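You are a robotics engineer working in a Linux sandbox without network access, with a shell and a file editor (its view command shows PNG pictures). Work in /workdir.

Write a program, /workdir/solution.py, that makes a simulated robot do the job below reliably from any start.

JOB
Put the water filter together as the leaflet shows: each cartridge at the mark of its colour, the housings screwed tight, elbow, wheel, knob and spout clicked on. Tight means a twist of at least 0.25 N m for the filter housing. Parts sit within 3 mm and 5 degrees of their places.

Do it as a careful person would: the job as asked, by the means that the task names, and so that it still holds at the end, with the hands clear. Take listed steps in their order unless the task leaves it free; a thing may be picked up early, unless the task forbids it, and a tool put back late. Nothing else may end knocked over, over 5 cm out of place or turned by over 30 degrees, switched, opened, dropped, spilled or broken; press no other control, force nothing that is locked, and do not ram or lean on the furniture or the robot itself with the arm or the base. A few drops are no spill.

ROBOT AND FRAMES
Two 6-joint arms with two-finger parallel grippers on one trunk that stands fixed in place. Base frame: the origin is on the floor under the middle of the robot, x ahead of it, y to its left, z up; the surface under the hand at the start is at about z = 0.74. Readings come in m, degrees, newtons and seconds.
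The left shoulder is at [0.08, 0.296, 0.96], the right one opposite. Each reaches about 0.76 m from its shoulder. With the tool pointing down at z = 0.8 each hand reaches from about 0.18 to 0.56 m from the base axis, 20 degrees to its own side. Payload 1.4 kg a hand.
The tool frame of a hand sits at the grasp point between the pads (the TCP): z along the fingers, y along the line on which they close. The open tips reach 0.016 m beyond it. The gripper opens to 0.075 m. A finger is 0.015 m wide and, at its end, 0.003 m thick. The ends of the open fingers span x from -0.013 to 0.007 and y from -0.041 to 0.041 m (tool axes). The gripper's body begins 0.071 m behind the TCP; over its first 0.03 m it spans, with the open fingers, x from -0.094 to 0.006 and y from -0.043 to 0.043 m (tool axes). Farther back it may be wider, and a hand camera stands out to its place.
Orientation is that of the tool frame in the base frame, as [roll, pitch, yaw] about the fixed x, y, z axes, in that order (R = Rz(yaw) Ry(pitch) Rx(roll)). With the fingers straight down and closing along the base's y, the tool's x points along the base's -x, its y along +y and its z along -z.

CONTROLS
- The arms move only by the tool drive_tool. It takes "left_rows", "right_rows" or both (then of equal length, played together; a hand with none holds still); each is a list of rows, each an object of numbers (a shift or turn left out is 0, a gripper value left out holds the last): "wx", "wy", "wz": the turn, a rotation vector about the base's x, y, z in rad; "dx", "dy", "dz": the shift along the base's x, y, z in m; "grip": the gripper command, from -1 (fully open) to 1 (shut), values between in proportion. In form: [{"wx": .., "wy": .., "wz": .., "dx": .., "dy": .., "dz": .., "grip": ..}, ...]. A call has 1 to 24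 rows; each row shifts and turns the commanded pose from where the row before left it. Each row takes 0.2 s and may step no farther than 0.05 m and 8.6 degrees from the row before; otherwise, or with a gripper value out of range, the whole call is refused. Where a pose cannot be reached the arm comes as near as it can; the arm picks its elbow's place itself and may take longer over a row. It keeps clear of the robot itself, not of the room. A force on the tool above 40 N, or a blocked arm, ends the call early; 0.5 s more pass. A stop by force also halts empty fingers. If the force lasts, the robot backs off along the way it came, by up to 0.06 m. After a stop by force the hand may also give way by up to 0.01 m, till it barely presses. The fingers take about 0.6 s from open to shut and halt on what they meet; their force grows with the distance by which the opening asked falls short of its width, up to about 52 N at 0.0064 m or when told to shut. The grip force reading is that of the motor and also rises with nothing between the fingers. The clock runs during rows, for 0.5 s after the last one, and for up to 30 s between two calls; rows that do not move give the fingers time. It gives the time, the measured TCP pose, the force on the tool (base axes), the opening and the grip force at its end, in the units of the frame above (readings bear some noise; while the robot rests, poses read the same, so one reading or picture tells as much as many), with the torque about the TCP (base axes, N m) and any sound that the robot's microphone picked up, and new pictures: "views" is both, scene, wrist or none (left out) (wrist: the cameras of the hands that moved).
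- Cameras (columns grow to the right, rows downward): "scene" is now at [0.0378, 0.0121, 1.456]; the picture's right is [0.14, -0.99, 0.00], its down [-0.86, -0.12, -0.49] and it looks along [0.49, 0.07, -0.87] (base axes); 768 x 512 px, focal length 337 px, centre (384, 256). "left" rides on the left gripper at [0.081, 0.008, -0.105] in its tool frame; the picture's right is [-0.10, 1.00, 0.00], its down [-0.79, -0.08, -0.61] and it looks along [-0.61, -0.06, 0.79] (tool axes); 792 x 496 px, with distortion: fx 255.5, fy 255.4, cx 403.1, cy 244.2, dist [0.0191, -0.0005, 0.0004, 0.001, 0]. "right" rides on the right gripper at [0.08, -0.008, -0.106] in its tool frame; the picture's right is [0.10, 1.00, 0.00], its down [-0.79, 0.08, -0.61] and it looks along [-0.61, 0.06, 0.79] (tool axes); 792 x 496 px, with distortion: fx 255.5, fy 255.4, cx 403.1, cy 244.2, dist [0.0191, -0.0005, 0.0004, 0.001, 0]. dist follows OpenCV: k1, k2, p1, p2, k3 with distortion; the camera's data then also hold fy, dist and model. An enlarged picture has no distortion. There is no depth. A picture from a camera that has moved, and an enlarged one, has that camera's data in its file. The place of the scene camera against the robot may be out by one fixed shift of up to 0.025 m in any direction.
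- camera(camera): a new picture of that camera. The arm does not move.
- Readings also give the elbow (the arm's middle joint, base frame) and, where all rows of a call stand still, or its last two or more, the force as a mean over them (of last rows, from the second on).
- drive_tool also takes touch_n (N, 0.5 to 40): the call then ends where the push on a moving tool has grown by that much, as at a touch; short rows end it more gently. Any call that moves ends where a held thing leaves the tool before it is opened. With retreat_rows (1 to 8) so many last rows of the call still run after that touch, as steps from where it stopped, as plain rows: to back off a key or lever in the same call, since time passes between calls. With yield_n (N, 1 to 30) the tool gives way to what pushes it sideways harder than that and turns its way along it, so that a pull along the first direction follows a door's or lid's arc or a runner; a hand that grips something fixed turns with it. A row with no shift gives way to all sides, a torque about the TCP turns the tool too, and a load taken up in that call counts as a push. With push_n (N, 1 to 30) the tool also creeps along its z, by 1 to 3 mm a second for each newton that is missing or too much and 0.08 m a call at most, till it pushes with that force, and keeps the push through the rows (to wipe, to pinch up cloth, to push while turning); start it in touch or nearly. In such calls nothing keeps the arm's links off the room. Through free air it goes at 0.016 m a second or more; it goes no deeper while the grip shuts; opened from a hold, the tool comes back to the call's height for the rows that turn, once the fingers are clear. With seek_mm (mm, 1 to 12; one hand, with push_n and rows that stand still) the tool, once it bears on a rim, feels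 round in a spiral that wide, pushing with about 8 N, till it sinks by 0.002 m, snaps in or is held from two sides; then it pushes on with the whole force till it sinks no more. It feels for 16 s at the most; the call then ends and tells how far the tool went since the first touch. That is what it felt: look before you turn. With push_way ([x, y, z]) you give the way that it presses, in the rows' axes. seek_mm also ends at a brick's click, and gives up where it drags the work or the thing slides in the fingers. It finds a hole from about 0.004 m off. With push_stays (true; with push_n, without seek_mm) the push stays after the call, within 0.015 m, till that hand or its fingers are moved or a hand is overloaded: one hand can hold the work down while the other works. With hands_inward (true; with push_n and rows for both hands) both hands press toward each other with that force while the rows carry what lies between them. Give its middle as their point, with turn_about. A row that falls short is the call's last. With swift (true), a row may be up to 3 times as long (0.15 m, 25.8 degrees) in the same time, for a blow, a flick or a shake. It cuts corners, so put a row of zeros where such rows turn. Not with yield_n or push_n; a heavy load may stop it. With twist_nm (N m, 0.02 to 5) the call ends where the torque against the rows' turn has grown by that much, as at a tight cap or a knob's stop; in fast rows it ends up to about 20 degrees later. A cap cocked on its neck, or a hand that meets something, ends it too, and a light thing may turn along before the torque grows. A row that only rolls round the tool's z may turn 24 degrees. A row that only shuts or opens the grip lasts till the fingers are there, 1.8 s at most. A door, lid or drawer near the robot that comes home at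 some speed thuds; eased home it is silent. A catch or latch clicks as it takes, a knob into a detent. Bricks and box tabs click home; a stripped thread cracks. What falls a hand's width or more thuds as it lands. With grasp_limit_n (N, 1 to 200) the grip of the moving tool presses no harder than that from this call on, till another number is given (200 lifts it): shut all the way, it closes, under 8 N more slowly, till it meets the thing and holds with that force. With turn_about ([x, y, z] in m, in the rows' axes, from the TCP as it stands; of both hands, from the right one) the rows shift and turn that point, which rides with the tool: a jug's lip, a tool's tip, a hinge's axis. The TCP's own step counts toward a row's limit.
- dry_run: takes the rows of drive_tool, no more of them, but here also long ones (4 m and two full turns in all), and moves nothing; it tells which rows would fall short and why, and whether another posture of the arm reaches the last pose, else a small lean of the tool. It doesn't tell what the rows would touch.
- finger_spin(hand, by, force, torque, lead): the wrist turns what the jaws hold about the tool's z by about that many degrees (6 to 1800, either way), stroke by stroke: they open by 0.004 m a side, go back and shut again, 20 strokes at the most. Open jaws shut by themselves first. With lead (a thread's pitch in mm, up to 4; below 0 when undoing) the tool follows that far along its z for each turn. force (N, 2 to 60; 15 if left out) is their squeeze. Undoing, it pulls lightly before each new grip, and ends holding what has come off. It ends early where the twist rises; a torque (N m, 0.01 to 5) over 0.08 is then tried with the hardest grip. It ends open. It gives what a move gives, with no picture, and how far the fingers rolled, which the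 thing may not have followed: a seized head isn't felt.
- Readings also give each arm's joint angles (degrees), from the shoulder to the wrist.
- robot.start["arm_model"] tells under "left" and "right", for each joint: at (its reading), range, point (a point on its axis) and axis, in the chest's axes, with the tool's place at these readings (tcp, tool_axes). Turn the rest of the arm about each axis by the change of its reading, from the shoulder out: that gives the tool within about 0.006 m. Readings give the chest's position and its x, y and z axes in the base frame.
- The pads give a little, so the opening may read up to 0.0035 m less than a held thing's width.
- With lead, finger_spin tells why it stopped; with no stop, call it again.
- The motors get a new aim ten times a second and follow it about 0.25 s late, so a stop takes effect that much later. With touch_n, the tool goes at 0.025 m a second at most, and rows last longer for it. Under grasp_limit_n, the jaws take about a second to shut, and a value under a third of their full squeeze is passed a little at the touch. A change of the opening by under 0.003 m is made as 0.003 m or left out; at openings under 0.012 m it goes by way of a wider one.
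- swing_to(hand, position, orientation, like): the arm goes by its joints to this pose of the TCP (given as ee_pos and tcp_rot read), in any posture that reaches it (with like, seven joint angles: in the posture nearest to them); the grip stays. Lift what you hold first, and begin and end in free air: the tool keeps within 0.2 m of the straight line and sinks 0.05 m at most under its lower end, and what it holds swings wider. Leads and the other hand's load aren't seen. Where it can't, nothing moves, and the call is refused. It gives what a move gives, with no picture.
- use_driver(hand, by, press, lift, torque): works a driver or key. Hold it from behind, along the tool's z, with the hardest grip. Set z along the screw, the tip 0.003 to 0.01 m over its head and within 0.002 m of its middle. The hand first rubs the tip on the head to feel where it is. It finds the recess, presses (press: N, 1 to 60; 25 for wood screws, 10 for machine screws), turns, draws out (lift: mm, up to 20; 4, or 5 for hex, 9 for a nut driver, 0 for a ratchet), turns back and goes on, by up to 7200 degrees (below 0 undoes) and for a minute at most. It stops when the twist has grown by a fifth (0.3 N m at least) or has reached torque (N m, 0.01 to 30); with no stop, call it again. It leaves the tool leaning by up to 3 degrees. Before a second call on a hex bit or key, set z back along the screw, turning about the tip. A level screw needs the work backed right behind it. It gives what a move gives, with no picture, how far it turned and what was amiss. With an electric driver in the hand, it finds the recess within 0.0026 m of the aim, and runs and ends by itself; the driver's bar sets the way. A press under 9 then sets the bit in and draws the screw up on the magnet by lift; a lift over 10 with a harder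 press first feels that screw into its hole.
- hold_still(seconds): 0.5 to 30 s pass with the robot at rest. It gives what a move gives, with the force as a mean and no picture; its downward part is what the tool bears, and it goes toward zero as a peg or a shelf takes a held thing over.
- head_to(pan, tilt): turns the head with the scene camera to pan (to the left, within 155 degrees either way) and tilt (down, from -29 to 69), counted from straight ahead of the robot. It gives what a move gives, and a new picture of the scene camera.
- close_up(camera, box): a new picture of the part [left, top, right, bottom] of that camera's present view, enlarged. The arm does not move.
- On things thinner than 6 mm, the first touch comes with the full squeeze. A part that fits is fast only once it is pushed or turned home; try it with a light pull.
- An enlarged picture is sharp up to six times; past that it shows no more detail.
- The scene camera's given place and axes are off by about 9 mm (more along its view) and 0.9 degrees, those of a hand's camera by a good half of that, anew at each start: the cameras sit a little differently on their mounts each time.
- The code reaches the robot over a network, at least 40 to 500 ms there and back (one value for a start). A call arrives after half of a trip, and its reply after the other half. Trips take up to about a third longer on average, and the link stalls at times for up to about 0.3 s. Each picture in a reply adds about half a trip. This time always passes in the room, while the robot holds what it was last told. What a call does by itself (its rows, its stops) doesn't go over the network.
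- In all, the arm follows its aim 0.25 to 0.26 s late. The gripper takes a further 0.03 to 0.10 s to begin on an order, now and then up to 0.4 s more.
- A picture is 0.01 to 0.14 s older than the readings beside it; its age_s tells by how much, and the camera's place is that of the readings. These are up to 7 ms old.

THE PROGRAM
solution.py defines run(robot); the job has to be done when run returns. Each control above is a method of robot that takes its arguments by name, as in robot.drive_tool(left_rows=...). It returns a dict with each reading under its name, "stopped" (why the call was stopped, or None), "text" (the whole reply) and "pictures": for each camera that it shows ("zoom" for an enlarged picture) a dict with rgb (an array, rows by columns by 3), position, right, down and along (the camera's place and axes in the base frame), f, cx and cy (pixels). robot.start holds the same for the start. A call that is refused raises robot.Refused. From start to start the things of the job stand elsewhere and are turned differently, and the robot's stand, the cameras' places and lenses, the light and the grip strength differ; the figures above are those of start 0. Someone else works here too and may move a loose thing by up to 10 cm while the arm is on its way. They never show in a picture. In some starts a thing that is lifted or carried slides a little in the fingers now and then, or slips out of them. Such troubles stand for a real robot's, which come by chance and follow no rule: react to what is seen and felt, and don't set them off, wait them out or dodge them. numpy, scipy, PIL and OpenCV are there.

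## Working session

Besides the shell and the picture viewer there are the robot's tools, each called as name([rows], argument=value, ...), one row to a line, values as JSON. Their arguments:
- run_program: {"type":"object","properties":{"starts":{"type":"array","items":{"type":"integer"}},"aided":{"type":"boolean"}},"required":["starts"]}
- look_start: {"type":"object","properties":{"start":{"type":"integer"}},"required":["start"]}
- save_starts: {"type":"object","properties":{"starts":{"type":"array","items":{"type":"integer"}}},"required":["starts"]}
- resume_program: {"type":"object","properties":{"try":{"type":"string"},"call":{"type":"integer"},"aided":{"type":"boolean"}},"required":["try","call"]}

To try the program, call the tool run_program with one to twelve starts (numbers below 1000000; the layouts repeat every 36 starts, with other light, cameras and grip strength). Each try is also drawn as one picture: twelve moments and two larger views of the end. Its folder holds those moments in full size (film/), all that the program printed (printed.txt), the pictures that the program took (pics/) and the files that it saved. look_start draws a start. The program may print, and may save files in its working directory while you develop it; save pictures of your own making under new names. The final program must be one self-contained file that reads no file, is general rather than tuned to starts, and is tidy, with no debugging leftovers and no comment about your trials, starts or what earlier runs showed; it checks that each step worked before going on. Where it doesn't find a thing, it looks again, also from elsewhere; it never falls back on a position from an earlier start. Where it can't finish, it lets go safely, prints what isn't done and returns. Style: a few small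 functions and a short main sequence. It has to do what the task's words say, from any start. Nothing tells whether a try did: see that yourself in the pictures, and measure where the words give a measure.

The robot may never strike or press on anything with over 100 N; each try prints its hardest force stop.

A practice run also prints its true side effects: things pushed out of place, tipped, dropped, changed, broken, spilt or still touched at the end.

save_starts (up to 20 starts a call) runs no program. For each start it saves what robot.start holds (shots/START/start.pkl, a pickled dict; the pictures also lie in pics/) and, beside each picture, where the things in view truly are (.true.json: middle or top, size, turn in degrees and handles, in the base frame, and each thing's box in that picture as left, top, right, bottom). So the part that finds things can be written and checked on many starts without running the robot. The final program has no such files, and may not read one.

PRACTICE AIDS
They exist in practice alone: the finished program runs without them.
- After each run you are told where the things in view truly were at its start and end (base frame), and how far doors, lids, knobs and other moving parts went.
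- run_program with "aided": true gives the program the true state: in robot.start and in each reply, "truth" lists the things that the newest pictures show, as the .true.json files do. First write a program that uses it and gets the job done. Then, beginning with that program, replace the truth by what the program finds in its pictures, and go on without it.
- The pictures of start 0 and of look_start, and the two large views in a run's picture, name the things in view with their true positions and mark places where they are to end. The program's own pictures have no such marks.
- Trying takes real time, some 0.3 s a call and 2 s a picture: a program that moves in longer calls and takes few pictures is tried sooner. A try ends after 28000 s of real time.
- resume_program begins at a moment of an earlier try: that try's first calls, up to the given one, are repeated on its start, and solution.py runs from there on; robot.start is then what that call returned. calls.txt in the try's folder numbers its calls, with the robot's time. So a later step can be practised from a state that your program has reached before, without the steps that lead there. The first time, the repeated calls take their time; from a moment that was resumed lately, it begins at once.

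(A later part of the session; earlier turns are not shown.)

```bash
cd /workdir && cat src/job.py
```

```text
# ---------------------------------------------------------------- keeping track of things

CLUTTER = Shape(box((150, 900), (-800, 800), (0, 920))), np.eye(4)
GAZE = 0, 53


def unknown(cell):
    return [thing for thing in cell.things if thing.local is None]


def clear_view(cell):
    for arm in cell.arms:
        if arm.held is None:
            park(arm, CLUTTER)


def survey(cell):
    """Finds the things whose places are not known: with the head turned three ways, and then with the hands."""
    for gaze in (GAZE, (22, 50), (-22, 50)):
        if unknown(cell):
            cell.head.turn(*gaze)
            view = cell.head.whole()
            cell.outline = table_top(view) if cell.outline is None else cell.outline
        for thing in unknown(cell):
            cell.find(thing, cell.head, view)
            if thing is cell.base and thing.local is not None and not cell.head.level_known:
                thing.put(cell.head.level(thing.X))
                view = cell.head.whole()
                cell.outline = table_top(view)
    cell.head.turn(*GAZE)
    for arm, (y, heading) in itertools.product(cell.arms, ((0.55, -0.3), (0.12, 0.2))):
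        if unknown(cell) and arm.sightings and arm.held is None:
            travel(arm, pose(tool_axes(heading * SIDE[arm.name], 0.25), (0.36, y * SIDE[arm.name], 1.0)), CLUTTER)
            view = arm.whole()
            for thing in unknown(cell):
                cell.find(thing, arm, view)
            park(arm, CLUTTER)


def strayed(thing):
    """Whether the head's camera shows that a loose thing has gone. One that has only shifted is followed."""
    cell = thing.cell
    if thing.local is None or thing.fast or thing is cell.leaflet or isinstance(thing.carrier, Arm):
        return False
    for shifts, yaw in [(3, 3)] + [(35, 10), (3, 3)] * (thing is cell.base):
        view = cell.head.zoom(apply(thing.X, thing.kind.corners), 0.01 + 3 * shifts * MM)
        fit = cell.fit(thing, thing.X, [view], doubt((shifts, shifts, 3 if thing.carrier else 1), (0.5, 0.5, yaw)))
        if merit(fit) > 0.55 and norm(apply(fit.X - thing.X, thing.kind.middle)) + 0.1 * angle_between(fit.X[:3, 0], thing.X[:3, 0]) > 4 * MM:
            say('shifted', thing.kind.name, (fit.X - thing.X)[:3, 3] / MM)
            thing.put(fit.X, thing.carrier)
        if fit.count < 25 or shifts == 3 and fit.share > (0.7 if thing is cell.base else 0.45):
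            return False
    return True


def review(cell, *wanted):
    """Checks that the loose things are where they were, and looks for those that have gone or are wanted."""
    gone = [thing for thing in cell.things if strayed(thing)]
    if gone or any(thing.local is None for thing in wanted):
        clear_view(cell)
        former = {thing: (thing.local, thing.carrier) for thing in gone if strayed(thing)}
        say('gone', [thing.kind.name for thing in gone], [thing.kind.name for thing in former], [thing.kind.name for thing in unknown(cell)])
        for thing in former:
            thing.forget()
        survey(cell)
        for thing, (local, carrier) in former.items():
            if thing.local is None:
                thing.local, thing.carrier = local, carrier
            elif thing is cell.base and local[:3, 0] @ thing.X[:3, 0] < 0:
                thing.put(thing.X @ pose(rz(math.pi)))
    for thing in wanted:
        if thing.local is None:
            raise Setback(f"the {thing.kind.name} is nowhere to be seen")


def calibrate(arm):
    """Learns where the fingers are in the hand's camera, and where that camera truly is as the arm moves."""
    cell = arm.cell
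    clear_view(cell)
    review(cell, cell.base)
    X, T, arm.sightings = cell.base.X, arm.tool(), []
    view = arm.zoom(apply(T, lattice((-0.03, 0.005), (-0.055, 0.055), (-0.03, 0.016))), 0.015)
    view = View(view.picture, inv(T) @ view.T)
    fit = Fit(finger_shape(arm.width / MM), np.eye(4), [view], np.zeros(3), doubt(5, 0.4))
    if fit.share > 0.6:
        arm.sight(fit, np.eye(4), view.T, doubt(0.2, 1), True)
    marks = apply(X, lattice((-0.17, -0.1, -0.015, 0.07, 0.16), (-0.04, 0.03), DECK * MM))
    stops = lookouts(arm, marks, 8, cell.chance)
    for i in range(len(stops)):
        travel(arm, arm.tool(stops.pop(0 if i == 0 else norm(stops - arm.q).argmin())))
        view = arm.zoom(marks, 0.04)
        spread = doubt(*[(14, 3), (14, 3), (10, 2.5), (7, 1.5), (5, 1)][min(len(arm.sightings), 4)])
        fit = Fit(BASE.shape, X, [view.behind(cell.bodies(cell.base))], view.eye + 0.12 * view.T[:3, 2], spread)
        if fit.share > 0.6:
            arm.sight(fit, X, view.T, doubt(0.4, 0.1))
    park(arm)
    if len(arm.sightings) < 5 or strayed(cell.base) or (cell.base.X != X).any():
        raise Setback(f"the {arm.name} arm could not be calibrated on the base")


def read_marks(cell):
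    """Puts the cartridges in the order of the marks of their colours."""
    marks = np.array([lattice((x - 8, x, x + 8), -46, DECK) for x in NECKS]) * MM
    view = cell.head.zoom(apply(cell.base.X, marks.reshape(-1, 3)), 0.04)
    mark, deck = [np.median(sample(view.log, view.pixels(apply(cell.base.X, marks + (x, 0, 0)))), 1) for x in (0, 0.035)]
    tint = (mark - deck) @ TINT + WHITE
    say('marks', tint.round(2).tolist())
    cell.cartridges = min(itertools.permutations(cell.cartridges), key=lambda order: norm(tint - [c.kind.colour for c in order]).sum())


def back_off(arm, empty):
    """Lifts a hand clear of its work; to empty it, puts down on the table what it still holds."""
    if arm.held is not None:
        arm.jaws(0)
        listen(arm, arm.held)
        if not grips_it(arm, arm.way):
            arm.held.forget()
            arm.held = None
        elif arm.held.fast:
            let_go(arm, arm.cell.base)
    if arm.held is None and arm.squeeze > 5:
        arm.jaws(arm.width + 0.012)
    for _ in range(5):
        T = raised(arm.tool(), 0.025)
        if clearance(arm, arm.q[None], arm.width, obstacles(arm), load_of(arm))[0] > 0.025 or margin(arm.joints(T)) < 0:
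            break
        arm.glide(T)
    if empty and arm.held is not None:
        set_down(arm, Plan(arm.held, arm.held.seat, 0.02).bring(arm, aside=True)[1])


def stand_back(cell, empty=True):
    for arm in cell.arms:
        back_off(arm, empty)
    clear_view(cell)


def persist(cell, task, *args):
    """Does a task, backing off and starting anew after each setback, for a number of times."""
    for left in range(6, -1, -1):
        try:
            if left < 6:
                stand_back(cell, empty=left % 2 == 0)
            return task(*args)
        except (Setback, cell.robot.Refused, ValueError, cv2.error) as trouble:
            say('SETBACK', repr(trouble), [f.name for f in traceback.extract_tb(trouble.__traceback__)])
            snap_whole(*cell.arms, cell.head)
            if not left:
                raise Setback(trouble)


# ---------------------------------------------------------------- the leaflet's steps

PITCH, TIGHT = 3 * MM, 0.4


def inspect(arm, ring, seat):
    """Sees how a ring has landed round its neck: flat, on the rim, or hanging from it."""
    base, ring.local = arm.cell.base, raised(seat, 0.008)
    look_at_base(arm, seat)
    view = close_view(arm, ring)
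    guesses = [seat, raised(seat, 0.016), *seat @ pose(rz(circle(6))) @ shift(0, 0, 9) @ pose(rx(14 * DEG))]
    fit = max((arm.cell.fit(ring, base.X @ X, [view], doubt(2, 4)) for X in guesses), key=merit)
    report(fit, 'inspect')
    if fit.share < 0.5:
        raise Setback("the ring is not round its neck")
    ring.put(fit.X, base)
    state(arm, ring, seat, 'inspected')
    ring.fast = (ring.local - seat)[2, 3] < 3 * MM and ring.local[2, 2] > math.cos(4.5 * DEG)


def push_down(ring, seat):
    """Pushes a ring down its neck with two fingertips, one of them on its high side; gives the arm."""
    ring.local = seat @ pose(rz(bearing(ring.local[:3, 2]) + math.pi / 2))
    arm, way = best_hold(ring, RING_PUSHES, spin=False)
    say('push down', arm.name, desc(ring.X @ way.T))
    park(arm.cell.other(arm))
    travel(arm, raised(ring.X @ way.T, 0.045))
    arm.jaws(way.opening)
    look_at_base(arm, seat)
    T = ring.X @ way.T
    arm.settle(raised(T, 0.02), way.pad, vertical=0.3)
    snap(arm, ring.middle, 'push', 0.05)
    arm.glide(raised(T, -0.002), 0.1, free=False, touch_n=10)
    say('pushed', (arm.tool() - T)[:3, 3] / MM, arm.force)
    snap(arm, ring.middle, 'pushed', 0.05)
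    arm.glide(raised(T, 0.025))
    arm.glide(above(T, 0.09))
    return arm


def lay(ring, seat):
    """Lets a ring drop over its neck from just above it, and pushes it down if it hangs."""
    if ring.carrier is not ring.cell.base:
        arm, over = fetch(ring, raised(seat, 0.02), 0.004)
        fingertips = -apply(inv(ring.local), PROBES)[:, 2].min()
        hover(arm, over, max(0, fingertips - 3 * MM))
        let_go(arm, ring.cell.base)
        inspect(arm, ring, seat)
    for _ in range(3):
        if not ring.fast:
            inspect(push_down(ring, seat), ring, seat)
    if not ring.fast:
        raise Setback("the ring hangs on its neck")
    ring.local = seat


def stand(housing, seat):
    """Lowers a housing over its cartridge till it rests on the thread."""
    base = housing.cell.base
    arm, resting = fetch(housing, raised(seat, 0.0125), 0.08)
    hover(arm, resting, 0.084)
    if arm.glide(holding_at(arm, base.X @ resting, 0.03), touch_n=15):
        raise Setback("the housing has met something on its way down")
    line_up(arm, resting, 0.024)
    descend(arm, base.X @ resting, 0.008)
    if coax(arm, base.X @ resting) > 0.011:
        raise Setback("the housing does not go down to its neck")
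    let_go(arm, base)
    housing.local = resting


def turn_down(arm, housing, way, angle, pace):
    """One stroke at a housing's cap; gives the twist with which it has ended."""
    def turned():
        return bearing((inv(housing.X) @ arm.tool() @ inv(way.T))[:3, 0])

    shut(arm, housing, way)
    resists = wind(arm, housing, way, 0, angle, pace, 3, twist_nm=0.3)
    say('   turned %.0f' % (turned() / DEG), 'torque %.2f' % twist(arm, housing), resists, step_between(housing.X @ pose(rz(turned())) @ way.T, arm.tool(), apply(arm.tool(), way.pad)) / np.repeat((MM, DEG), 3), arm.force, arm.torque)
    at = turned()
    for _ in range(8 if resists else 0):
        if twist(arm, housing) < 1.25 * TIGHT and at > angle - 8 * DEG:
            wind(arm, housing, way, at, at - 2.5 * DEG, 0.3, 3)
            at -= 2.5 * DEG
            say('   step %.1f %.1f' % (at / DEG, turned() / DEG), 'torque %.2f' % twist(arm, housing), arm.force, arm.torque)
    reached = twist(arm, housing)
    arm.press(arm.tool(), way.pad, np.zeros(3))
    arm.jaws(way.opening)
    wind(arm, housing, way, turned(), 0, 1)
    return reached


def screw(housing, seat):
    """Stands a housing on its neck and turns it by its cap, stroke by stroke, till it is down and tight."""
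    if housing.carrier is not housing.cell.base:
        stand(housing, seat)
    housing.local = raised(seat, (housing.local - seat)[2, 3])
    arm, way, angle = stroke(housing, CAP_GRIPS, -120 * DEG)
    say('stroke', arm.name, desc(housing.X @ way.T), angle / DEG)
    approach(arm, housing, way)
    tight = False
    for count in range(int(-6 * 360 * DEG / angle)):
        if count % 3 == 0 or tight:
            height = measure(arm, housing, seat)[2]
        housing.local = raised(seat, max(height, 4 * MM))
        if tight:
            break
        arm.settle(housing.X @ way.T, way.pad, 2 * MM, 2)
        tight = turn_down(arm, housing, way, angle, 1 if height > 6.5 * MM else 0.5) >= TIGHT
        height += PITCH * angle / (2 * math.pi)
    withdraw(arm, way.opening)
    housing.fast = tight and height < 6.5 * MM
    if not housing.fast:
        raise Setback("the housing is not screwed down")


def turn_on(thing, seat):
    """The angle by which a thing is turned on its seat."""
    return bearing((inv(thing.cell.base.X @ seat) @ thing.X)[:3, 0])


def sight_spout(spout, seat):
    """Sees how the spout is turned in its socket; gives whether it was seen clearly."""
    seen = match_turn(spout, look_round(spout, seat), UP, spout.X[:3, 3], 24)
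    say('sight_spout', turn_on(spout, seat) / DEG, true_turn())
    return seen


def swivel(spout, seat):
    """Turns the spout, loose in its socket, till one more hold can set it right; gives the arm and the way for that."""
    for _ in range(7):
        spout.local = leaning(seat, turn_on(spout, seat), 2)
        if not sight_spout(spout, seat):
            raise Setback("the spout is not in its socket")
        yaw, angles = turn_on(spout, seat), swivels(spout, seat)
        nearest = angles[(np.abs(wrap(angles - yaw)) + 0.01 * np.abs(angles)).argmin()]
        wrong = nearest + wrap(yaw - nearest)
        if abs(wrong) < 12 * DEG:
            with suppress(Setback):
                return stroke(spout, SPOUT.grips, -wrong)[:2]
        spout.local = seat @ pose(rz(wrong))
        arm, way, angle = stroke(spout, SWIVEL_GRIPS, -wrong - math.copysign(2 * DEG, wrong))
        say('swivel', wrong / DEG, arm.name, desc(spout.X @ way.T), way.at / MM, angle / DEG)
        spout.local = leaning(seat, wrong, 2)
        approach(arm, spout, way)
        shut(arm, spout, way)
        spout.local = seat @ pose(rz(wrong))
        wind(arm, spout, way, 0, angle, 0.5)
        spout.local = seat @ pose(rz(wrong + angle))
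        withdraw(arm, way.opening)
    raise Setback("the spout does not turn")


def take_again(thing, seat):
    """Grips a part that stands loosely on its seat, and sets it straight; gives the arm."""
    arm, way = swivel(thing, seat) if thing.kind is SPOUT else best_hold(thing, thing.kind.grips)
    say('press grip', arm.name, desc(thing.X @ way.T), way.at / MM)
    take(arm, thing, way)
    look_at_base(arm, seat)
    look_in_hand(arm)
    say('taken again', turn_on(thing, seat) / DEG, true_turn())
    if thing.kind is SPOUT:
        sight_spout(thing, seat)
    arm.glide(holding_at(arm, arm.cell.base.X @ as_turned(thing, seat)), free=False)
    say('set straight', turn_on(thing, seat) / DEG, true_turn())
    return arm


def as_turned(thing, seat):
    """A seat, turned as the thing is if that is round."""
    return seat @ pose(rz(thing.kind.round * turn_on(thing, seat)))


def plug(thing, seat, depth):
    """Puts a part on its pin or in its socket and presses it home: till it clicks, or a cartridge till it is down."""
    base, clicks = thing.cell.base, thing.kind not in CARTRIDGES
    if thing.carrier is not base:
        arm, turned = fetch(thing, seat, depth)
        insert(arm, turned, depth)
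        if thing.kind is SPOUT:
            let_go(arm, base)
            thing.local = turned
    if thing.carrier is base:
        arm = take_again(thing, seat)
    seat = as_turned(thing, seat)
    push_home(arm, seat, 31 if clicks else 12)
    let_go(arm, base)
    listen(arm, thing)
    thing.local = seat
    if not clicks:
        off = measure(arm, thing, seat)
        thing.fast = norm(off[:2]) < 3 * MM and off[2] < 2.5 * MM and norm(off[3:5]) < 4.5 * DEG
    if not thing.fast:
        raise Setback(f"the {thing.kind.name} does not sit fast")
    thing.local = seat


def steps(cell):
    """The steps in the leaflet's order: what is done, with which part, and that part's seat on the base."""
    def leftwards(X):
        return X[1, 3]

    necks = [shift(x, 0, DECK) for x in NECKS]
    order = sorted(range(3), key=lambda i: leftwards(cell.base.X @ necks[i]))
    rings, housings = [sorted(things, key=lambda thing: 0 if thing.local is None else leftwards(thing.X))
                       for things in (cell.rings, cell.housings)]
    return [*[(lay, ring, necks[i]) for ring, i in zip(rings, order)],
            *[(partial(plug, depth=0.024), cell.cartridges[i], necks[i]) for i in order],
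            *[(screw, housing, necks[i]) for housing, i in zip(housings[::-1], order[::-1])],
            (partial(plug, depth=0.014), cell.elbow, shift(-170, 28, DECK) @ pose(rz(math.pi))),
            (partial(plug, depth=0.008), cell.wheel, shift(-170, -28, DECK)),
            (partial(plug, depth=0.012), cell.knob, shift(160, -28, DECK)),
            (partial(plug, depth=0.022), cell.spout, shift(160, 30, DECK) @ pose(rz(-math.pi / 2)))]


def mount(step, thing, seat):
    """Does one step, going on from where its part is now: on the table, in a hand or loose on its seat."""
    cell = thing.cell
    review(cell, thing)
    thing.seat = seat
    if not thing.fast and not isinstance(thing.carrier, Arm):
        off = inv(cell.base.X @ seat) @ thing.X
        seated = norm(off[:2, 3]) < 4 * MM + 0.15 * thing.kind.radius and off[2, 3] < 0.022 and off[2, 2] > 0.9
        thing.put(thing.X, cell.base if seated else None)
    if not thing.fast:
        step(thing, seat)


def run(robot):
    cell = Cell(robot)
    try:
        for arm in cell.arms:
            persist(cell, calibrate, arm)
        persist(cell, survey, cell)
        read_marks(cell)
        for step in steps(cell):
            persist(cell, mount, *step)
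    except Setback as trouble:
        print(f"Stopped: {trouble}.")
    with suppress(Setback):
        persist(cell, stand_back, cell)
    undone = [thing.kind.name for thing in cell.things if thing.kind.grips and not thing.fast]
    print("Not mounted: " + ", ".join(undone) if undone else "The water filter is put together.")
```

```bash
cd /workdir && cat src/work.py src/plan.py
```

```text
# ---------------------------------------------------------------- handling


def close_view(eye, thing):
    return eye.zoom(apply(thing.X, thing.kind.corners), 0.02, 0.2 * MM)


def look(arm, thing, shifts, yaw):
    """Refines a thing's pose, known to so many mm and degrees, with the hand's camera. On its seat it may lean."""
    lean, pivot = (0.7, thing.middle) if thing.carrier is None else (3, thing.X[:3, 3])
    fit = arm.cell.fit(thing, thing.X, [close_view(arm, thing)], doubt(shifts, (lean, lean, yaw)), pivot)
    if fit.share < 0.5 and fit.count >= 25:
        raise Setback(f"the {thing.kind.name} is not where it was")
    thing.put(fit.X, thing.carrier)


def look_in_hand(arm):
    """Refines the pose of what the hand holds, which may have slid in the fingers; gives how much it has changed."""
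    thing, T = arm.held, arm.tool()
    X, view, pad, axes = thing.X, close_view(arm, thing), apply(T, arm.way.pad), T[:3, :3]
    fit = arm.cell.fit(thing, T @ arm.grasp, [view], doubt((1, 0.5, 1), 1, axes), pad)
    for swing in np.radians((0, -25, 25, -50, 50)):
        guess = nudged(T @ arm.grasp, np.r_[0, 0, 0, swing * axes[:, 1]], pad)
        loose = arm.cell.fit(thing, guess, [view], doubt((6, 0.7, 6), (1.5, 12, 1.5), axes), pad)
        if merit(loose) > merit(fit) + (0.2 if thing.kind is SPOUT else 0.08):
            fit, arm.grasp = loose, inv(T) @ loose.X
        if fit.share > 0.6:
            break
    if fit.share < 0.45:
        raise Setback(f"the {thing.kind.name} has shifted in the fingers")
    thing.put(fit.X, arm)
    return norm(apply(fit.X - X, thing.kind.corners)).max()


def look_at_base(arm, seat):
    """Refines the base's pose with the head's camera, and then round a seat with the hand's."""
    cell, base, shares = arm.cell, arm.cell.base, []
    base.put(raised(upright(base.X), TABLE - base.X[2, 3]))
    patch = seat[:3, 3] * (1, 1, 0) + lattice((-0.05, 0.05), (-0.04, 0.04), DECK * MM)
    for eye, points, spread in ((cell.head, BASE.corners, doubt((4, 4, 0.1), (0.05, 0.05, 1.5))), (arm, patch, doubt(1.3, 0.4))):
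        fit = cell.fit(base, base.X, [eye.zoom(apply(base.X, points), 0.02)], spread, apply(base.X, seat[:3, 3]))
        if fit.count >= 40:
            shares.append(fit.share)
            base.put(fit.X if fit.share > 0.6 else base.X)
    if max(shares, default=1) < 0.6:
        raise Setback("the base is not where it was")


def look_round(thing, seat):
    """Views of a thing at its seat from several sides, for one so shiny that a single view can mislead."""
    cell, views, corners = thing.cell, [], apply(thing.X, thing.kind.corners)
    arm, other = sorted(cell.arms, key=lambda arm: (arm.held is thing, norm(FOOT[arm.name] - thing.middle)))
    if other.held is None:
        park(other)
    for q in lookouts(arm, corners, 3, cell.chance):
        with suppress(Setback):
            travel(arm, arm.tool(q))
            views.append(arm.zoom(corners, 0.04))
    park(arm)
    look_at_base(arm, seat)
    return [view.behind(cell.bodies(thing)) for view in views + [cell.head.zoom(corners, 0.04)]]


def match_turn(thing, views, axis, pivot, most):
    """Turns a thing about an axis, by at most so many degrees, as the views show it; gives whether they do so clearly."""
    def turned(angle):
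        return nudged(thing.X, np.r_[0, 0, 0, angle * axis], pivot)

    def fits(angle, turn):
        return [Fit(thing.kind.shape, turned(angle), [view], pivot, doubt(1.8, turn)) for view in views]

    best = max(np.radians(range(-most, most + 1, 2)), key=lambda angle: sum(f.count * (f.share - 0.4) for f in fits(angle, 0.9)))
    clear = [fit for fit in fits(best, 1.5) if merit(fit) > 0.55 and axis @ fit.covariance[3:, 3:] @ axis < DEG ** 2]
    say('match_turn', 'best %.1f' % (best / DEG), [(round(f.share, 2), f.count, round(float(step_between(thing.X, f.X, pivot)[3:] @ axis) / DEG, 1), round(float(axis @ f.covariance[3:, 3:] @ axis) ** .5 / DEG, 2)) for f in fits(best, 1.5)], true_turn())
    if clear:
        thing.put(turned(np.median([step_between(thing.X, fit.X, pivot)[3:] @ axis for fit in clear])), thing.carrier)
    return bool(clear)


def approach(arm, thing, way):
    """Brings the open fingers round a thing."""
    park(arm.cell.other(arm))
    travel(arm, above(thing.X @ way.T))
    arm.jaws(way.opening)
    look(arm, thing, (5, 5, 1.2), 5)
    arm.glide(above(thing.X @ way.T, 0.03))
    look(arm, thing, (1.5, 1.5, 1), 2)
    arm.glide(thing.X @ way.T, 0.15)
    arm.settle(thing.X @ way.T, way.pad, 1.2 * MM, 3)


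def grips_it(arm, way):
    return max(way.width - 4.5 * MM, 0.8 * MM) < arm.width < way.width + 3 * MM


def shut(arm, thing, way):
    arm.jaws(0)
    say('gripped', thing.kind.name, arm.width / MM, 'err', apply(inv(thing.X @ way.T) @ arm.tool(), way.pad) / MM - way.pad / MM)
    if not grips_it(arm, way):
        arm.jaws(way.opening)
        raise Setback(f"the fingers missed the {thing.kind.name}")


def take(arm, thing, way):
    """Grips a thing, which the fingers centre between them."""
    approach(arm, thing, way)
    shut(arm, thing, way)
    thing.origin = thing.X
    thing.put(thing.X, arm)
    thing.local = pose(p=(0, -apply(thing.local, way.at)[1], 0)) @ thing.local
    arm.held, arm.way, arm.grasp, arm.heard = thing, way, thing.local, ""


def pick(thing, arm, way, T):
    thing.put(T @ inv(way.T))
    take(arm, thing, way)
    T = arm.tool()
    for height in (0.008, 0.02, 0.05):
        arm.glide(raised(T, height), 0.2)
    if not grips_it(arm, way):
        raise Setback(f"the {thing.kind.name} has slipped from the fingers")


def let_go(arm, carrier=None):
    arm.held.put(arm.held.X, carrier)
    arm.held = None
    withdraw(arm, np.clip(arm.way.width + SLACK, 0.013, arm.way.opening))


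def withdraw(arm, opening):
    arm.jaws(opening)
    arm.follow(arm.line(arm.tool(), above(arm.tool(), 0.07)).clip(Q_LOW, Q_HIGH), 0.2)


def holding_at(arm, X, height=0.0):
    """The tool's pose with which the held thing is so high over pose X."""
    return raised(X, height) @ inv(arm.held.local)


def descend(arm, X, clear):
    """Lowers the held thing in short steps towards pose X till it is borne, steering it while it is higher than `clear`."""
    forces, lag = [], 0
    for height in np.arange((arm.held.X - X)[2, 3] - 3 * MM, -0.02, -3 * MM):
        arm.glide(holding_at(arm, X, height), 0.1, free=False)
        off = (arm.held.X - X)[:3, 3]
        forces.append(arm.force[2])
        say('   down %.0f' % (height / MM), off / MM, arm.force)
        if off[2] > clear:
            lag = off[2] - height
            arm.aim = arm.joints(pose(p=0.7 * off * (1, 1, 0)) @ arm.tool(arm.aim))
        if forces[-1] > np.median(forces) + 3 or off[2] - height > lag + 5 * MM:
            break


def lean_on(arm, X, *forces):
    """Exerts one force after another with the foot of the held thing where it is, keeping it turned as pose X."""
    arm.press(holding_at(arm, pose(X[:3, :3], arm.held.X[:3, 3])), arm.held.local[:3, 3], *forces)


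def coax(arm, X):
    """Works the held thing down to pose X with a light push that circles; gives how high over X it stops sinking."""
    before, height, sway = np.inf, (arm.held.X - X)[2, 3], 1.2 if arm.held.kind is SPOUT else 2.5
    while 2 * MM < height < before - MM:
        lean_on(arm, X, *(sway * rz(2 * circle(16))[..., 0] - 5 * UP), -5 * UP)
        say('   coaxed', (arm.held.X - X)[:3, 3] / MM, arm.force)
        lean_on(arm, X, 0 * UP)
        before, height = height, (arm.held.X - X)[2, 3]
        say('   relaxed', (arm.held.X - X)[:3, 3] / MM, arm.force)
    return height


def bear_down(arm, X, force):
    """Presses the held thing down at pose X, pushing aside no more than it takes to keep the soft arm near its aim."""
    T, foot, forces = holding_at(arm, X), arm.held.local[:3, 3], force * lattice(*[np.linspace(-0.6, 0.6, 49)] * 2, -1)
    aims = arm.straining(T, foot, forces)
    excess = [norm((arm.tool(aims) - T)[:, :3, 3]) - 0.097, 0.5 * (np.abs(aims - arm.joints(T)).max(1) - 10 * DEG), -margin(aims)]
    arm.press(T, foot, forces[(norm(forces[:, :2]) + 1000 * np.clip(excess, 0, None).sum(0)).argmin()])


def set_down(arm, X):
    """Puts the held thing down at pose X."""
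    thing = arm.held
    travel(arm, holding_at(arm, X, 0.045 if thing.kind is SPOUT else 0.025))
    with suppress(Setback):
        look_in_hand(arm)
    descend(arm, X, 4 * MM)
    lean_on(arm, X, 0 * UP)
    if (thing.X - X)[2, 3] > 0.015:
        raise Setback(f"something is in the way of the {thing.kind.name}")
    let_go(arm)
    thing.put(pose(X[:3, :3], np.r_[thing.X[:2, 3], X[2, 3]]))
    look(arm, thing, (2, 2, 1.2), 4)


def fetch(thing, seat, depth):
    """Brings a thing over its seat; gives the arm, and the seat turned as the thing is."""
    plan = Plan(thing, seat, depth + 0.012)
    for _ in range(7):
        if not isinstance(thing.carrier, Arm):
            choice = plan.take()
            say('take', thing.kind.name, choice[0].name, desc(choice[2]), choice[1].at / MM)
            pick(thing, *choice)
        arm = thing.carrier
        final, X = plan.bring(arm)
        say('bring', final, desc(holding_at(arm, X)), X[:3, 3])
        if not final:
            set_down(arm, X)
            continue
        turned = inv(thing.cell.base.X) @ X
        travel(arm, holding_at(arm, X, depth + 0.025))
        look_at_base(arm, seat)
        if look_in_hand(arm) < 4 * MM:
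            return arm, pose(rz(bearing(turned[:3, 0])), seat[:3, 3])
    raise Setback(f"the {thing.kind.name} could not be brought to its place")


def line_up(arm, seat, height):
    """Brings the held thing to a height over its seat, and sees anew where both are."""
    arm.glide(holding_at(arm, arm.cell.base.X @ seat, height))
    look_at_base(arm, seat)
    look_in_hand(arm)
    state(arm, arm.held, seat, 'lined up')


def hover(arm, seat, height):
    """Holds the held thing just over its seat, at a height."""
    line_up(arm, seat, height + 2 * MM)
    arm.settle(holding_at(arm, arm.cell.base.X @ seat, height), arm.held.local[:3, 3], vertical=0.3)
    state(arm, arm.held, seat, 'hovers')


def insert(arm, seat, depth):
    """Lowers the held thing onto its seat. Where it stays on the rim, it tries the likeliest spot that is left."""
    def catches(aims):
        return np.exp(-(norm(spots - aims[..., None, :]) / (1.5 * MM)) ** 2)

    thing, spots = arm.held, lattice(*[np.linspace(-6, 6, 25) * MM] * 2, 0)
    # The camera tells least along its line of sight.
    sight = unit((arm.cell.base.X @ seat - arm.camera())[:3, 3])
    odds = np.exp(-norm(spots - 0.7 * np.outer(spots @ sight, sight)) / (1.4 * MM))
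    for _ in range(10):
        if thing.kind is SPOUT:
            match_turn(thing, look_round(thing, seat), arm.tool()[:3, 1], apply(arm.tool(), arm.way.pad), 20)
            arm.glide(holding_at(arm, arm.cell.base.X @ seat, depth + 0.015))
            say('trued', true_turn())
        aside = spots[(catches(spots) @ odds).argmax()]
        X = pose(p=aside) @ arm.cell.base.X @ seat
        descend(arm, X, depth)
        if coax(arm, X) < depth / 2 and norm((thing.X - X)[:2, 3]) < 8 * MM:
            return
        odds *= 1 - 0.9 * catches(aside)
        line_up(arm, seat, depth + 0.022)
    raise Setback(f"the {thing.kind.name} does not go on")


def push_home(arm, seat, limit):
    """Presses the held thing onto its seat harder and harder, till it clicks or the force has reached the limit."""
    thing, X = arm.held, arm.cell.base.X @ seat
    for force in np.arange(7, limit + 1, 1.5):
        with suppress(Setback):
            bear_down(arm, X, force)
        state(arm, arm.held, seat, 'press %.1f' % force)
        listen(arm, thing)
        if thing.fast or not grips_it(arm, arm.way):
            break
    for force in (4, 0.5):
        lean_on(arm, thing.X, -force * UP)
    state(arm, arm.held, seat, 'relaxed')


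def listen(arm, thing):
    """Notes whether a thing has last clicked on or popped off."""
    on, off, arm.heard = arm.heard.rfind("snap"), arm.heard.rfind("pop"), ""
    thing.fast = thing.fast if on == off else on > off


def measure(arm, thing, seat):
    """How far a thing on the base is from its seat, as a shift and a turn in the base's axes."""
    look_at_base(arm, seat)
    look(arm, thing, (1, 1, 2.5), 1)
    state(arm, thing, seat, 'measured')
    return step_between(seat, thing.local, seat[:3, 3])


def wind(arm, thing, way, start, end, pace, down=0.0, **options):
    """Turns the hand about the axis of a thing on its seat, pressing down."""
    q = arm.joints(thing.X @ pose(rz(np.linspace(start, end, 16))) @ way.T)
    return arm.follow(q + torques(arm.name, q, -down * UP, way.pad) / STIFFNESS, pace, free=not down, **options)


def twist(arm, thing):
    """The torque with which a thing resists being turned clockwise."""
    return (arm.torque + np.cross((arm.tool() - thing.X)[:3, 3], arm.force))[2]


# ---------------------------------------------------------------- planning

REGRIP, SLACK = 3.0, 0.008
LEEWAY = np.r_[2 * MM + 0.06 * norm(PROBES - (0.003, 0, 0.016)), [0.012] * 7]
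TRUNK = Shape(box((-300, 165), (-425, 425), (0, 895)), box((-90, 50), (-70, 70), (895, 1600))), np.eye(4)


def clearance(arm, q, opening, bodies, load=None):
    """For each posture, how far the arm and the points that it carries stay from the bodies and the table."""
    points, radii = arm.balls(q, opening)
    if load is not None:
        points, radii = np.concatenate([points, apply(arm.tool(q), load)], -2), np.r_[radii, np.zeros(len(load))]
    return (np.minimum(gaps(bodies, points), points[..., 2] - TABLE) - radii).min(-1)


def load_of(arm):
    return None if arm.held is None else apply(arm.held.local, arm.held.kind.corners)


def obstacles(arm, *without):
    return arm.cell.bodies(arm.held, *without) + arm.cell.other(arm).bodies() + [TRUNK]


def through(*stops):
    """A dense path through the given joint angles."""
    legs = [np.linspace(a, b, 2 + int(np.abs(b - a).max() / 0.035))[1:] for a, b in zip(stops, stops[1:])]
    return np.vstack([stops[0], *legs])


def route(arm, goal, bodies):
    """A path of joint angles to the goal that keeps the arm and its load clear of the bodies."""
    room = partial(clearance, arm, opening=arm.width, bodies=bodies, load=load_of(arm))
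    ends = np.array([arm.q, goal])
    near = room(ends) - 1.5 * MM

    def lifted(q, height):
        T = arm.tool(q)
        inward = unit((FOOT[arm.name] - T[:3, 3]) * [1, 1, 0])
        return arm.joints(pose(p=height * (UP + 0.5 * inward)) @ T)

    rng = np.random.default_rng(0)
    detours = [[]] + [[lifted(arm.q, a), lifted(goal, b)] for h in (0.03, 0.06, 0.1, 0.16) for a, b in ((h, 0), (0, h), (h, h))]
    for _ in range(120):
        a, b = [lifted(q, h) for q, h in zip(ends, rng.uniform(0, 0.15, 2))]
        detours.append([a, (a + b) / 2 + rng.normal(size=6) * 0.3 - [0, 0.3, 0, 0, 0, 0], b])
    for wanted in (0.025, 0.01):
        for vias in detours:
            path = through(arm.q, *vias, goal)
            if margin(path).min() >= min(0, margin(ends).min()) - 0.01:
                tool = arm.tool(path)[:, :3, 3]
                needed = np.min([gap + 0.2 * norm(tool - end) for gap, end in zip(near, tool[[0, -1]])], 0).clip(max=wanted)
                if (room(path) >= needed).all():
                    return path
    raise Setback(f"no free way for the {arm.name} arm")


def travel(arm, T, *extra):
    goal = arm.joints(T)
    if np.abs(goal - arm.q).max() > 1.5 * DEG:
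        arm.follow(route(arm, goal, obstacles(arm) + list(extra)), 0.8)


def park(arm, *extra):
    """Moves an arm to its side, out of the head camera's view."""
    side = SIDE[arm.name]
    travel(arm, pose(tool_axes(1.4 * side), (0.12, 0.58 * side, 1.0)), *extra)


def lookouts(arm, points, count, rng):
    """Postures, as unlike as can be, from which the hand's camera sees the points from well clear of everything."""
    n, middle = 3000, points.mean(0)
    heading = bearing(middle - FOOT[arm.name]) + rng.uniform(-0.7, 0.7, n)
    R = tool_axes(heading, rng.uniform(0.1, 1.0, n)) @ rz(rng.uniform(-0.5, 0.5, n))
    q = arm.joints(pose(R, middle * [1, 1, 0] + rng.uniform((-0.25, -0.25, 0.88), (0.05, 0.25, 1.02), (n, 3))))
    q = q[margin(q) > 0.2]
    C = arm.camera(q)
    seen = np.array([Lens(arm.picture, T).shows(points, 50).mean() for T in C])
    q = q[(seen > 0.75) & (norm(C[:, :3, 3] - middle) < 0.36)][:250]
    q = q[clearance(arm, q, OPEN, obstacles(arm)) > 0.045]
    chosen = list(q[np.argsort(norm(q - q.mean(0)))[:1]]) if len(q) else []
    while 0 < len(chosen) < count:
        chosen.append(q[norm(q[:, None] - chosen).min(1).argmax()])
    return chosen


def above(T, far=0.085):
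    """A pose on the way to T, from above and behind."""
    return pose(p=far * unit(UP - T[..., :3, 2])) @ T


def stances(arm, thing, X, ways, rise, slack=OPEN, spin=True):
    """For each pose X of a thing and each way to hold it: how awkward that is, and the tool's pose."""
    spins = pose(rz(circle(1 if not (thing.kind.round and spin) else 24 if len(X) > 1 else 72)))
    T = X[:, None, None] @ spins @ np.array([way.T for way in ways])[:, None]
    cost = np.full(T.shape[:3], np.inf)
    at = np.nonzero((T[..., 2, 2] < 0.1) & (np.abs(T[..., 2, 1]) < 0.72) & (margin(inverse(arm.name, T)) > -0.05))
    opening = np.array([min(way.opening, way.width + slack) for way in ways])[at[1]]
    bodies, itself = arm.cell.bodies(thing) + [TRUNK], [(thing.kind.shape, np.eye(4))]
    room, tightness = np.full(len(opening), np.inf), np.zeros(len(opening))
    for move, own in ((np.copy, itself), (partial(above, far=0.03), itself), (above, itself), (partial(raised, height=rise), [])):
        left = np.flatnonzero((room > 0.05) & (tightness < 3))
        for some in np.array_split(left, 1 + len(left) // 300):
            q = arm.joints(move(T[tuple(index[some] for index in at)]))
            points, radii = arm.balls(q, opening[some])
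            gap = np.min([gaps(bodies, points), gaps(own, apply(inv(X[at[0][some]]), points)) + 3 * MM, points[..., 2] - TABLE], 0)
            room[some] = np.minimum(room[some], margin(q))
            tightness[some] = np.maximum(tightness[some], (LEEWAY / (gap - radii).clip(1e-5)).max(1))
    posture = 3 * T[at][:, 2, 1] ** 2 + 0.3 * np.abs(arm.joints(T[at])[:, 4:]).sum(1)
    cost[at] = np.where((room > 0.05) & (tightness < 3), tightness ** 2 + 0.1 / room + posture, np.inf)
    best = cost.argmin(2)[..., None]
    return np.take_along_axis(cost, best, 2)[..., 0] + [way.cost for way in ways], np.take_along_axis(T, best[..., None, None], 2)[:, :, 0]


def free_places(cell, thing):
    """Poses in which a thing could be put down between the arms, clear of everything."""
    kind = thing.kind
    spots = lattice(np.arange(0.26, 0.6, 0.02), np.arange(-0.5, 0.5, 0.02), TABLE)
    room = np.minimum(gaps(cell.bodies(thing), spots + UP * 0.005, 0.15), inside(cell.outline, spots))
    chosen = []
    for i in np.argsort(norm(spots - (0.35, 0, TABLE)) * 0.1 - room.clip(max=kind.radius + 0.05)):
        if room[i] > 0.6 * kind.radius + 0.02 and all(norm(spots[i] - spot) > 0.075 for spot in chosen) and len(chosen) < 24:
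            chosen.append(spots[i])
    X = (pose(p=chosen)[:, None] @ [X for X in kind.layings(12) if X[2, 2] > -0.9]).reshape(-1, 4, 4)
    corners = apply(X, kind.corners)
    return X[np.minimum(gaps(cell.bodies(thing), corners), inside(cell.outline, corners)).min(1) > 0.015]


def swivels(thing, seat):
    """The angles by which a thing can stand turned on its seat and from there be turned back past its neighbours."""
    if thing.kind is not SPOUT:
        return np.zeros(1)
    cell, angles = thing.cell, np.radians(np.outer((1, -1), np.arange(15, 271, 15)))
    room = gaps(cell.bodies(thing, cell.base), apply(cell.base.X @ seat @ pose(rz(angles)), thing.kind.corners)).min(-1)
    return np.r_[0, angles[np.cumprod(room > 0.012, 1) > 0]]


class Plan:
    """The least awkward way to bring a thing to its seat, putting it down and taking it anew where that helps."""

    def __init__(self, thing, seat, rise):
        self.cell, self.thing, self.rise, angles = thing.cell, thing, rise, swivels(thing, seat)
        self.seats, self.turning = self.cell.base.X @ seat @ pose(rz(angles)), (angles != 0) * REGRIP + np.abs(angles)
        self.places, self.rest = np.zeros((0, 4, 4)), np.zeros(0)

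    def widen(self):
        """Adds the places on the table, each with the cost of the rest of the way from there."""
        ways, arms = self.thing.kind.grips, self.cell.arms
        seating = {arm: self.seating(arm, ways)[0].min(0) for arm in arms}
        self.places = free_places(self.cell, self.thing)
        self.handling = {arm: stances(arm, self.thing, self.places, ways, 0.04)[0] for arm in arms}
        self.rest = np.full(len(self.places), np.inf)
        for _ in range(3):
            self.rest = REGRIP + np.min([(self.handling[arm] + self.onward(arm, seating[arm])).min(1) for arm in arms], 0)

    def seating(self, arm, ways):
        cost, T = stances(arm, self.thing, self.seats, ways, self.rise, SLACK)
        return cost + self.turning[:, None], T

    def onward(self, arm, seating):
        """For each way to hold, the cost of the rest of the way."""
        return np.minimum(seating, (self.handling[arm] + self.rest[:, None]).min(0)) if len(self.places) else seating

    def take(self):
        """The arm, the way to hold and the tool's pose with which to pick the thing up."""
        ways, options = self.thing.kind.grips, []
        for arm in self.cell.arms:
            cost, T = stances(arm, self.thing, self.thing.X[None], ways, 0.05)
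            options += zip(cost[0] + self.onward(arm, self.seating(arm, ways)[0].min(0)), [arm] * len(ways), ways, T[0])
        cost, *choice = min(options, key=lambda option: option[0])
        if cost > 2.5 * REGRIP and not len(self.places):
            self.widen()
            return self.take() if len(self.places) else choice
        if cost == np.inf:
            raise Setback(f"the {self.thing.kind.name} is out of reach")
        return choice

    def bring(self, arm, aside=False):
        """Whether the thing, as it is held, goes to its seat now, and its pose there, on the table or where it came from."""
        way = copy.copy(arm.way)
        for spare in (0, 6, 15):  # Where it sits too deep in the fingers, their tips may touch down first.
            way.T = inv(self.thing.local) @ shift(0, 0, -spare)
            cost, T = self.seating(arm, [way])
            cost += np.inf if aside else 0
            if cost.min() == np.inf and not len(self.places):
                self.widen()
            if len(self.places):
                more = stances(arm, self.thing, self.places, [way], 0.04)
                cost, T = np.r_[cost, more[0] + self.rest.clip(max=100)[:, None]], np.r_[T, more[1]]
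            if cost.min() < np.inf:
                return cost.argmin() < len(self.seats), T[cost.argmin(), 0] @ inv(way.T)
        return False, self.thing.origin


def best_hold(thing, ways, spin=True):
    """The arm and the way to hold that get at a thing on its seat most easily."""
    options = []
    for arm in thing.cell.arms:
        cost, T = stances(arm, thing, thing.X[None], ways, 0, spin=spin)
        options += zip(cost[0], [arm] * len(ways), ways, T[0])
    cost, arm, way, T = min(options, key=lambda option: option[0])
    if cost == np.inf:
        raise Setback(f"no hand gets at the {thing.kind.name}")
    thing.put(T @ inv(way.T), thing.carrier)
    return arm, way


def stroke(thing, ways, angle):
    """The arm and the way to hold that turn a thing on its seat furthest towards the angle, and how far that is."""
    angles, options = np.linspace(0, angle, 2 + int(abs(angle) / (15 * DEG))), []
    for arm in thing.cell.arms:
        cost = np.maximum.accumulate(stances(arm, thing, thing.X @ pose(rz(angles)), ways, 0, spin=False)[0])
        merits = (3 * np.abs(angles) + REGRIP * (angles == angle))[:, None] - cost
        i, j = np.unravel_index(merits[1:].argmax(), merits[1:].shape)
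        options.append((merits[i + 1, j], arm, ways[j], angles[i + 1]))
    best, *choice = max(options, key=lambda option: option[0])
    if best == -np.inf:
        raise Setback(f"no hand gets at the {thing.kind.name}")
    return choice
```

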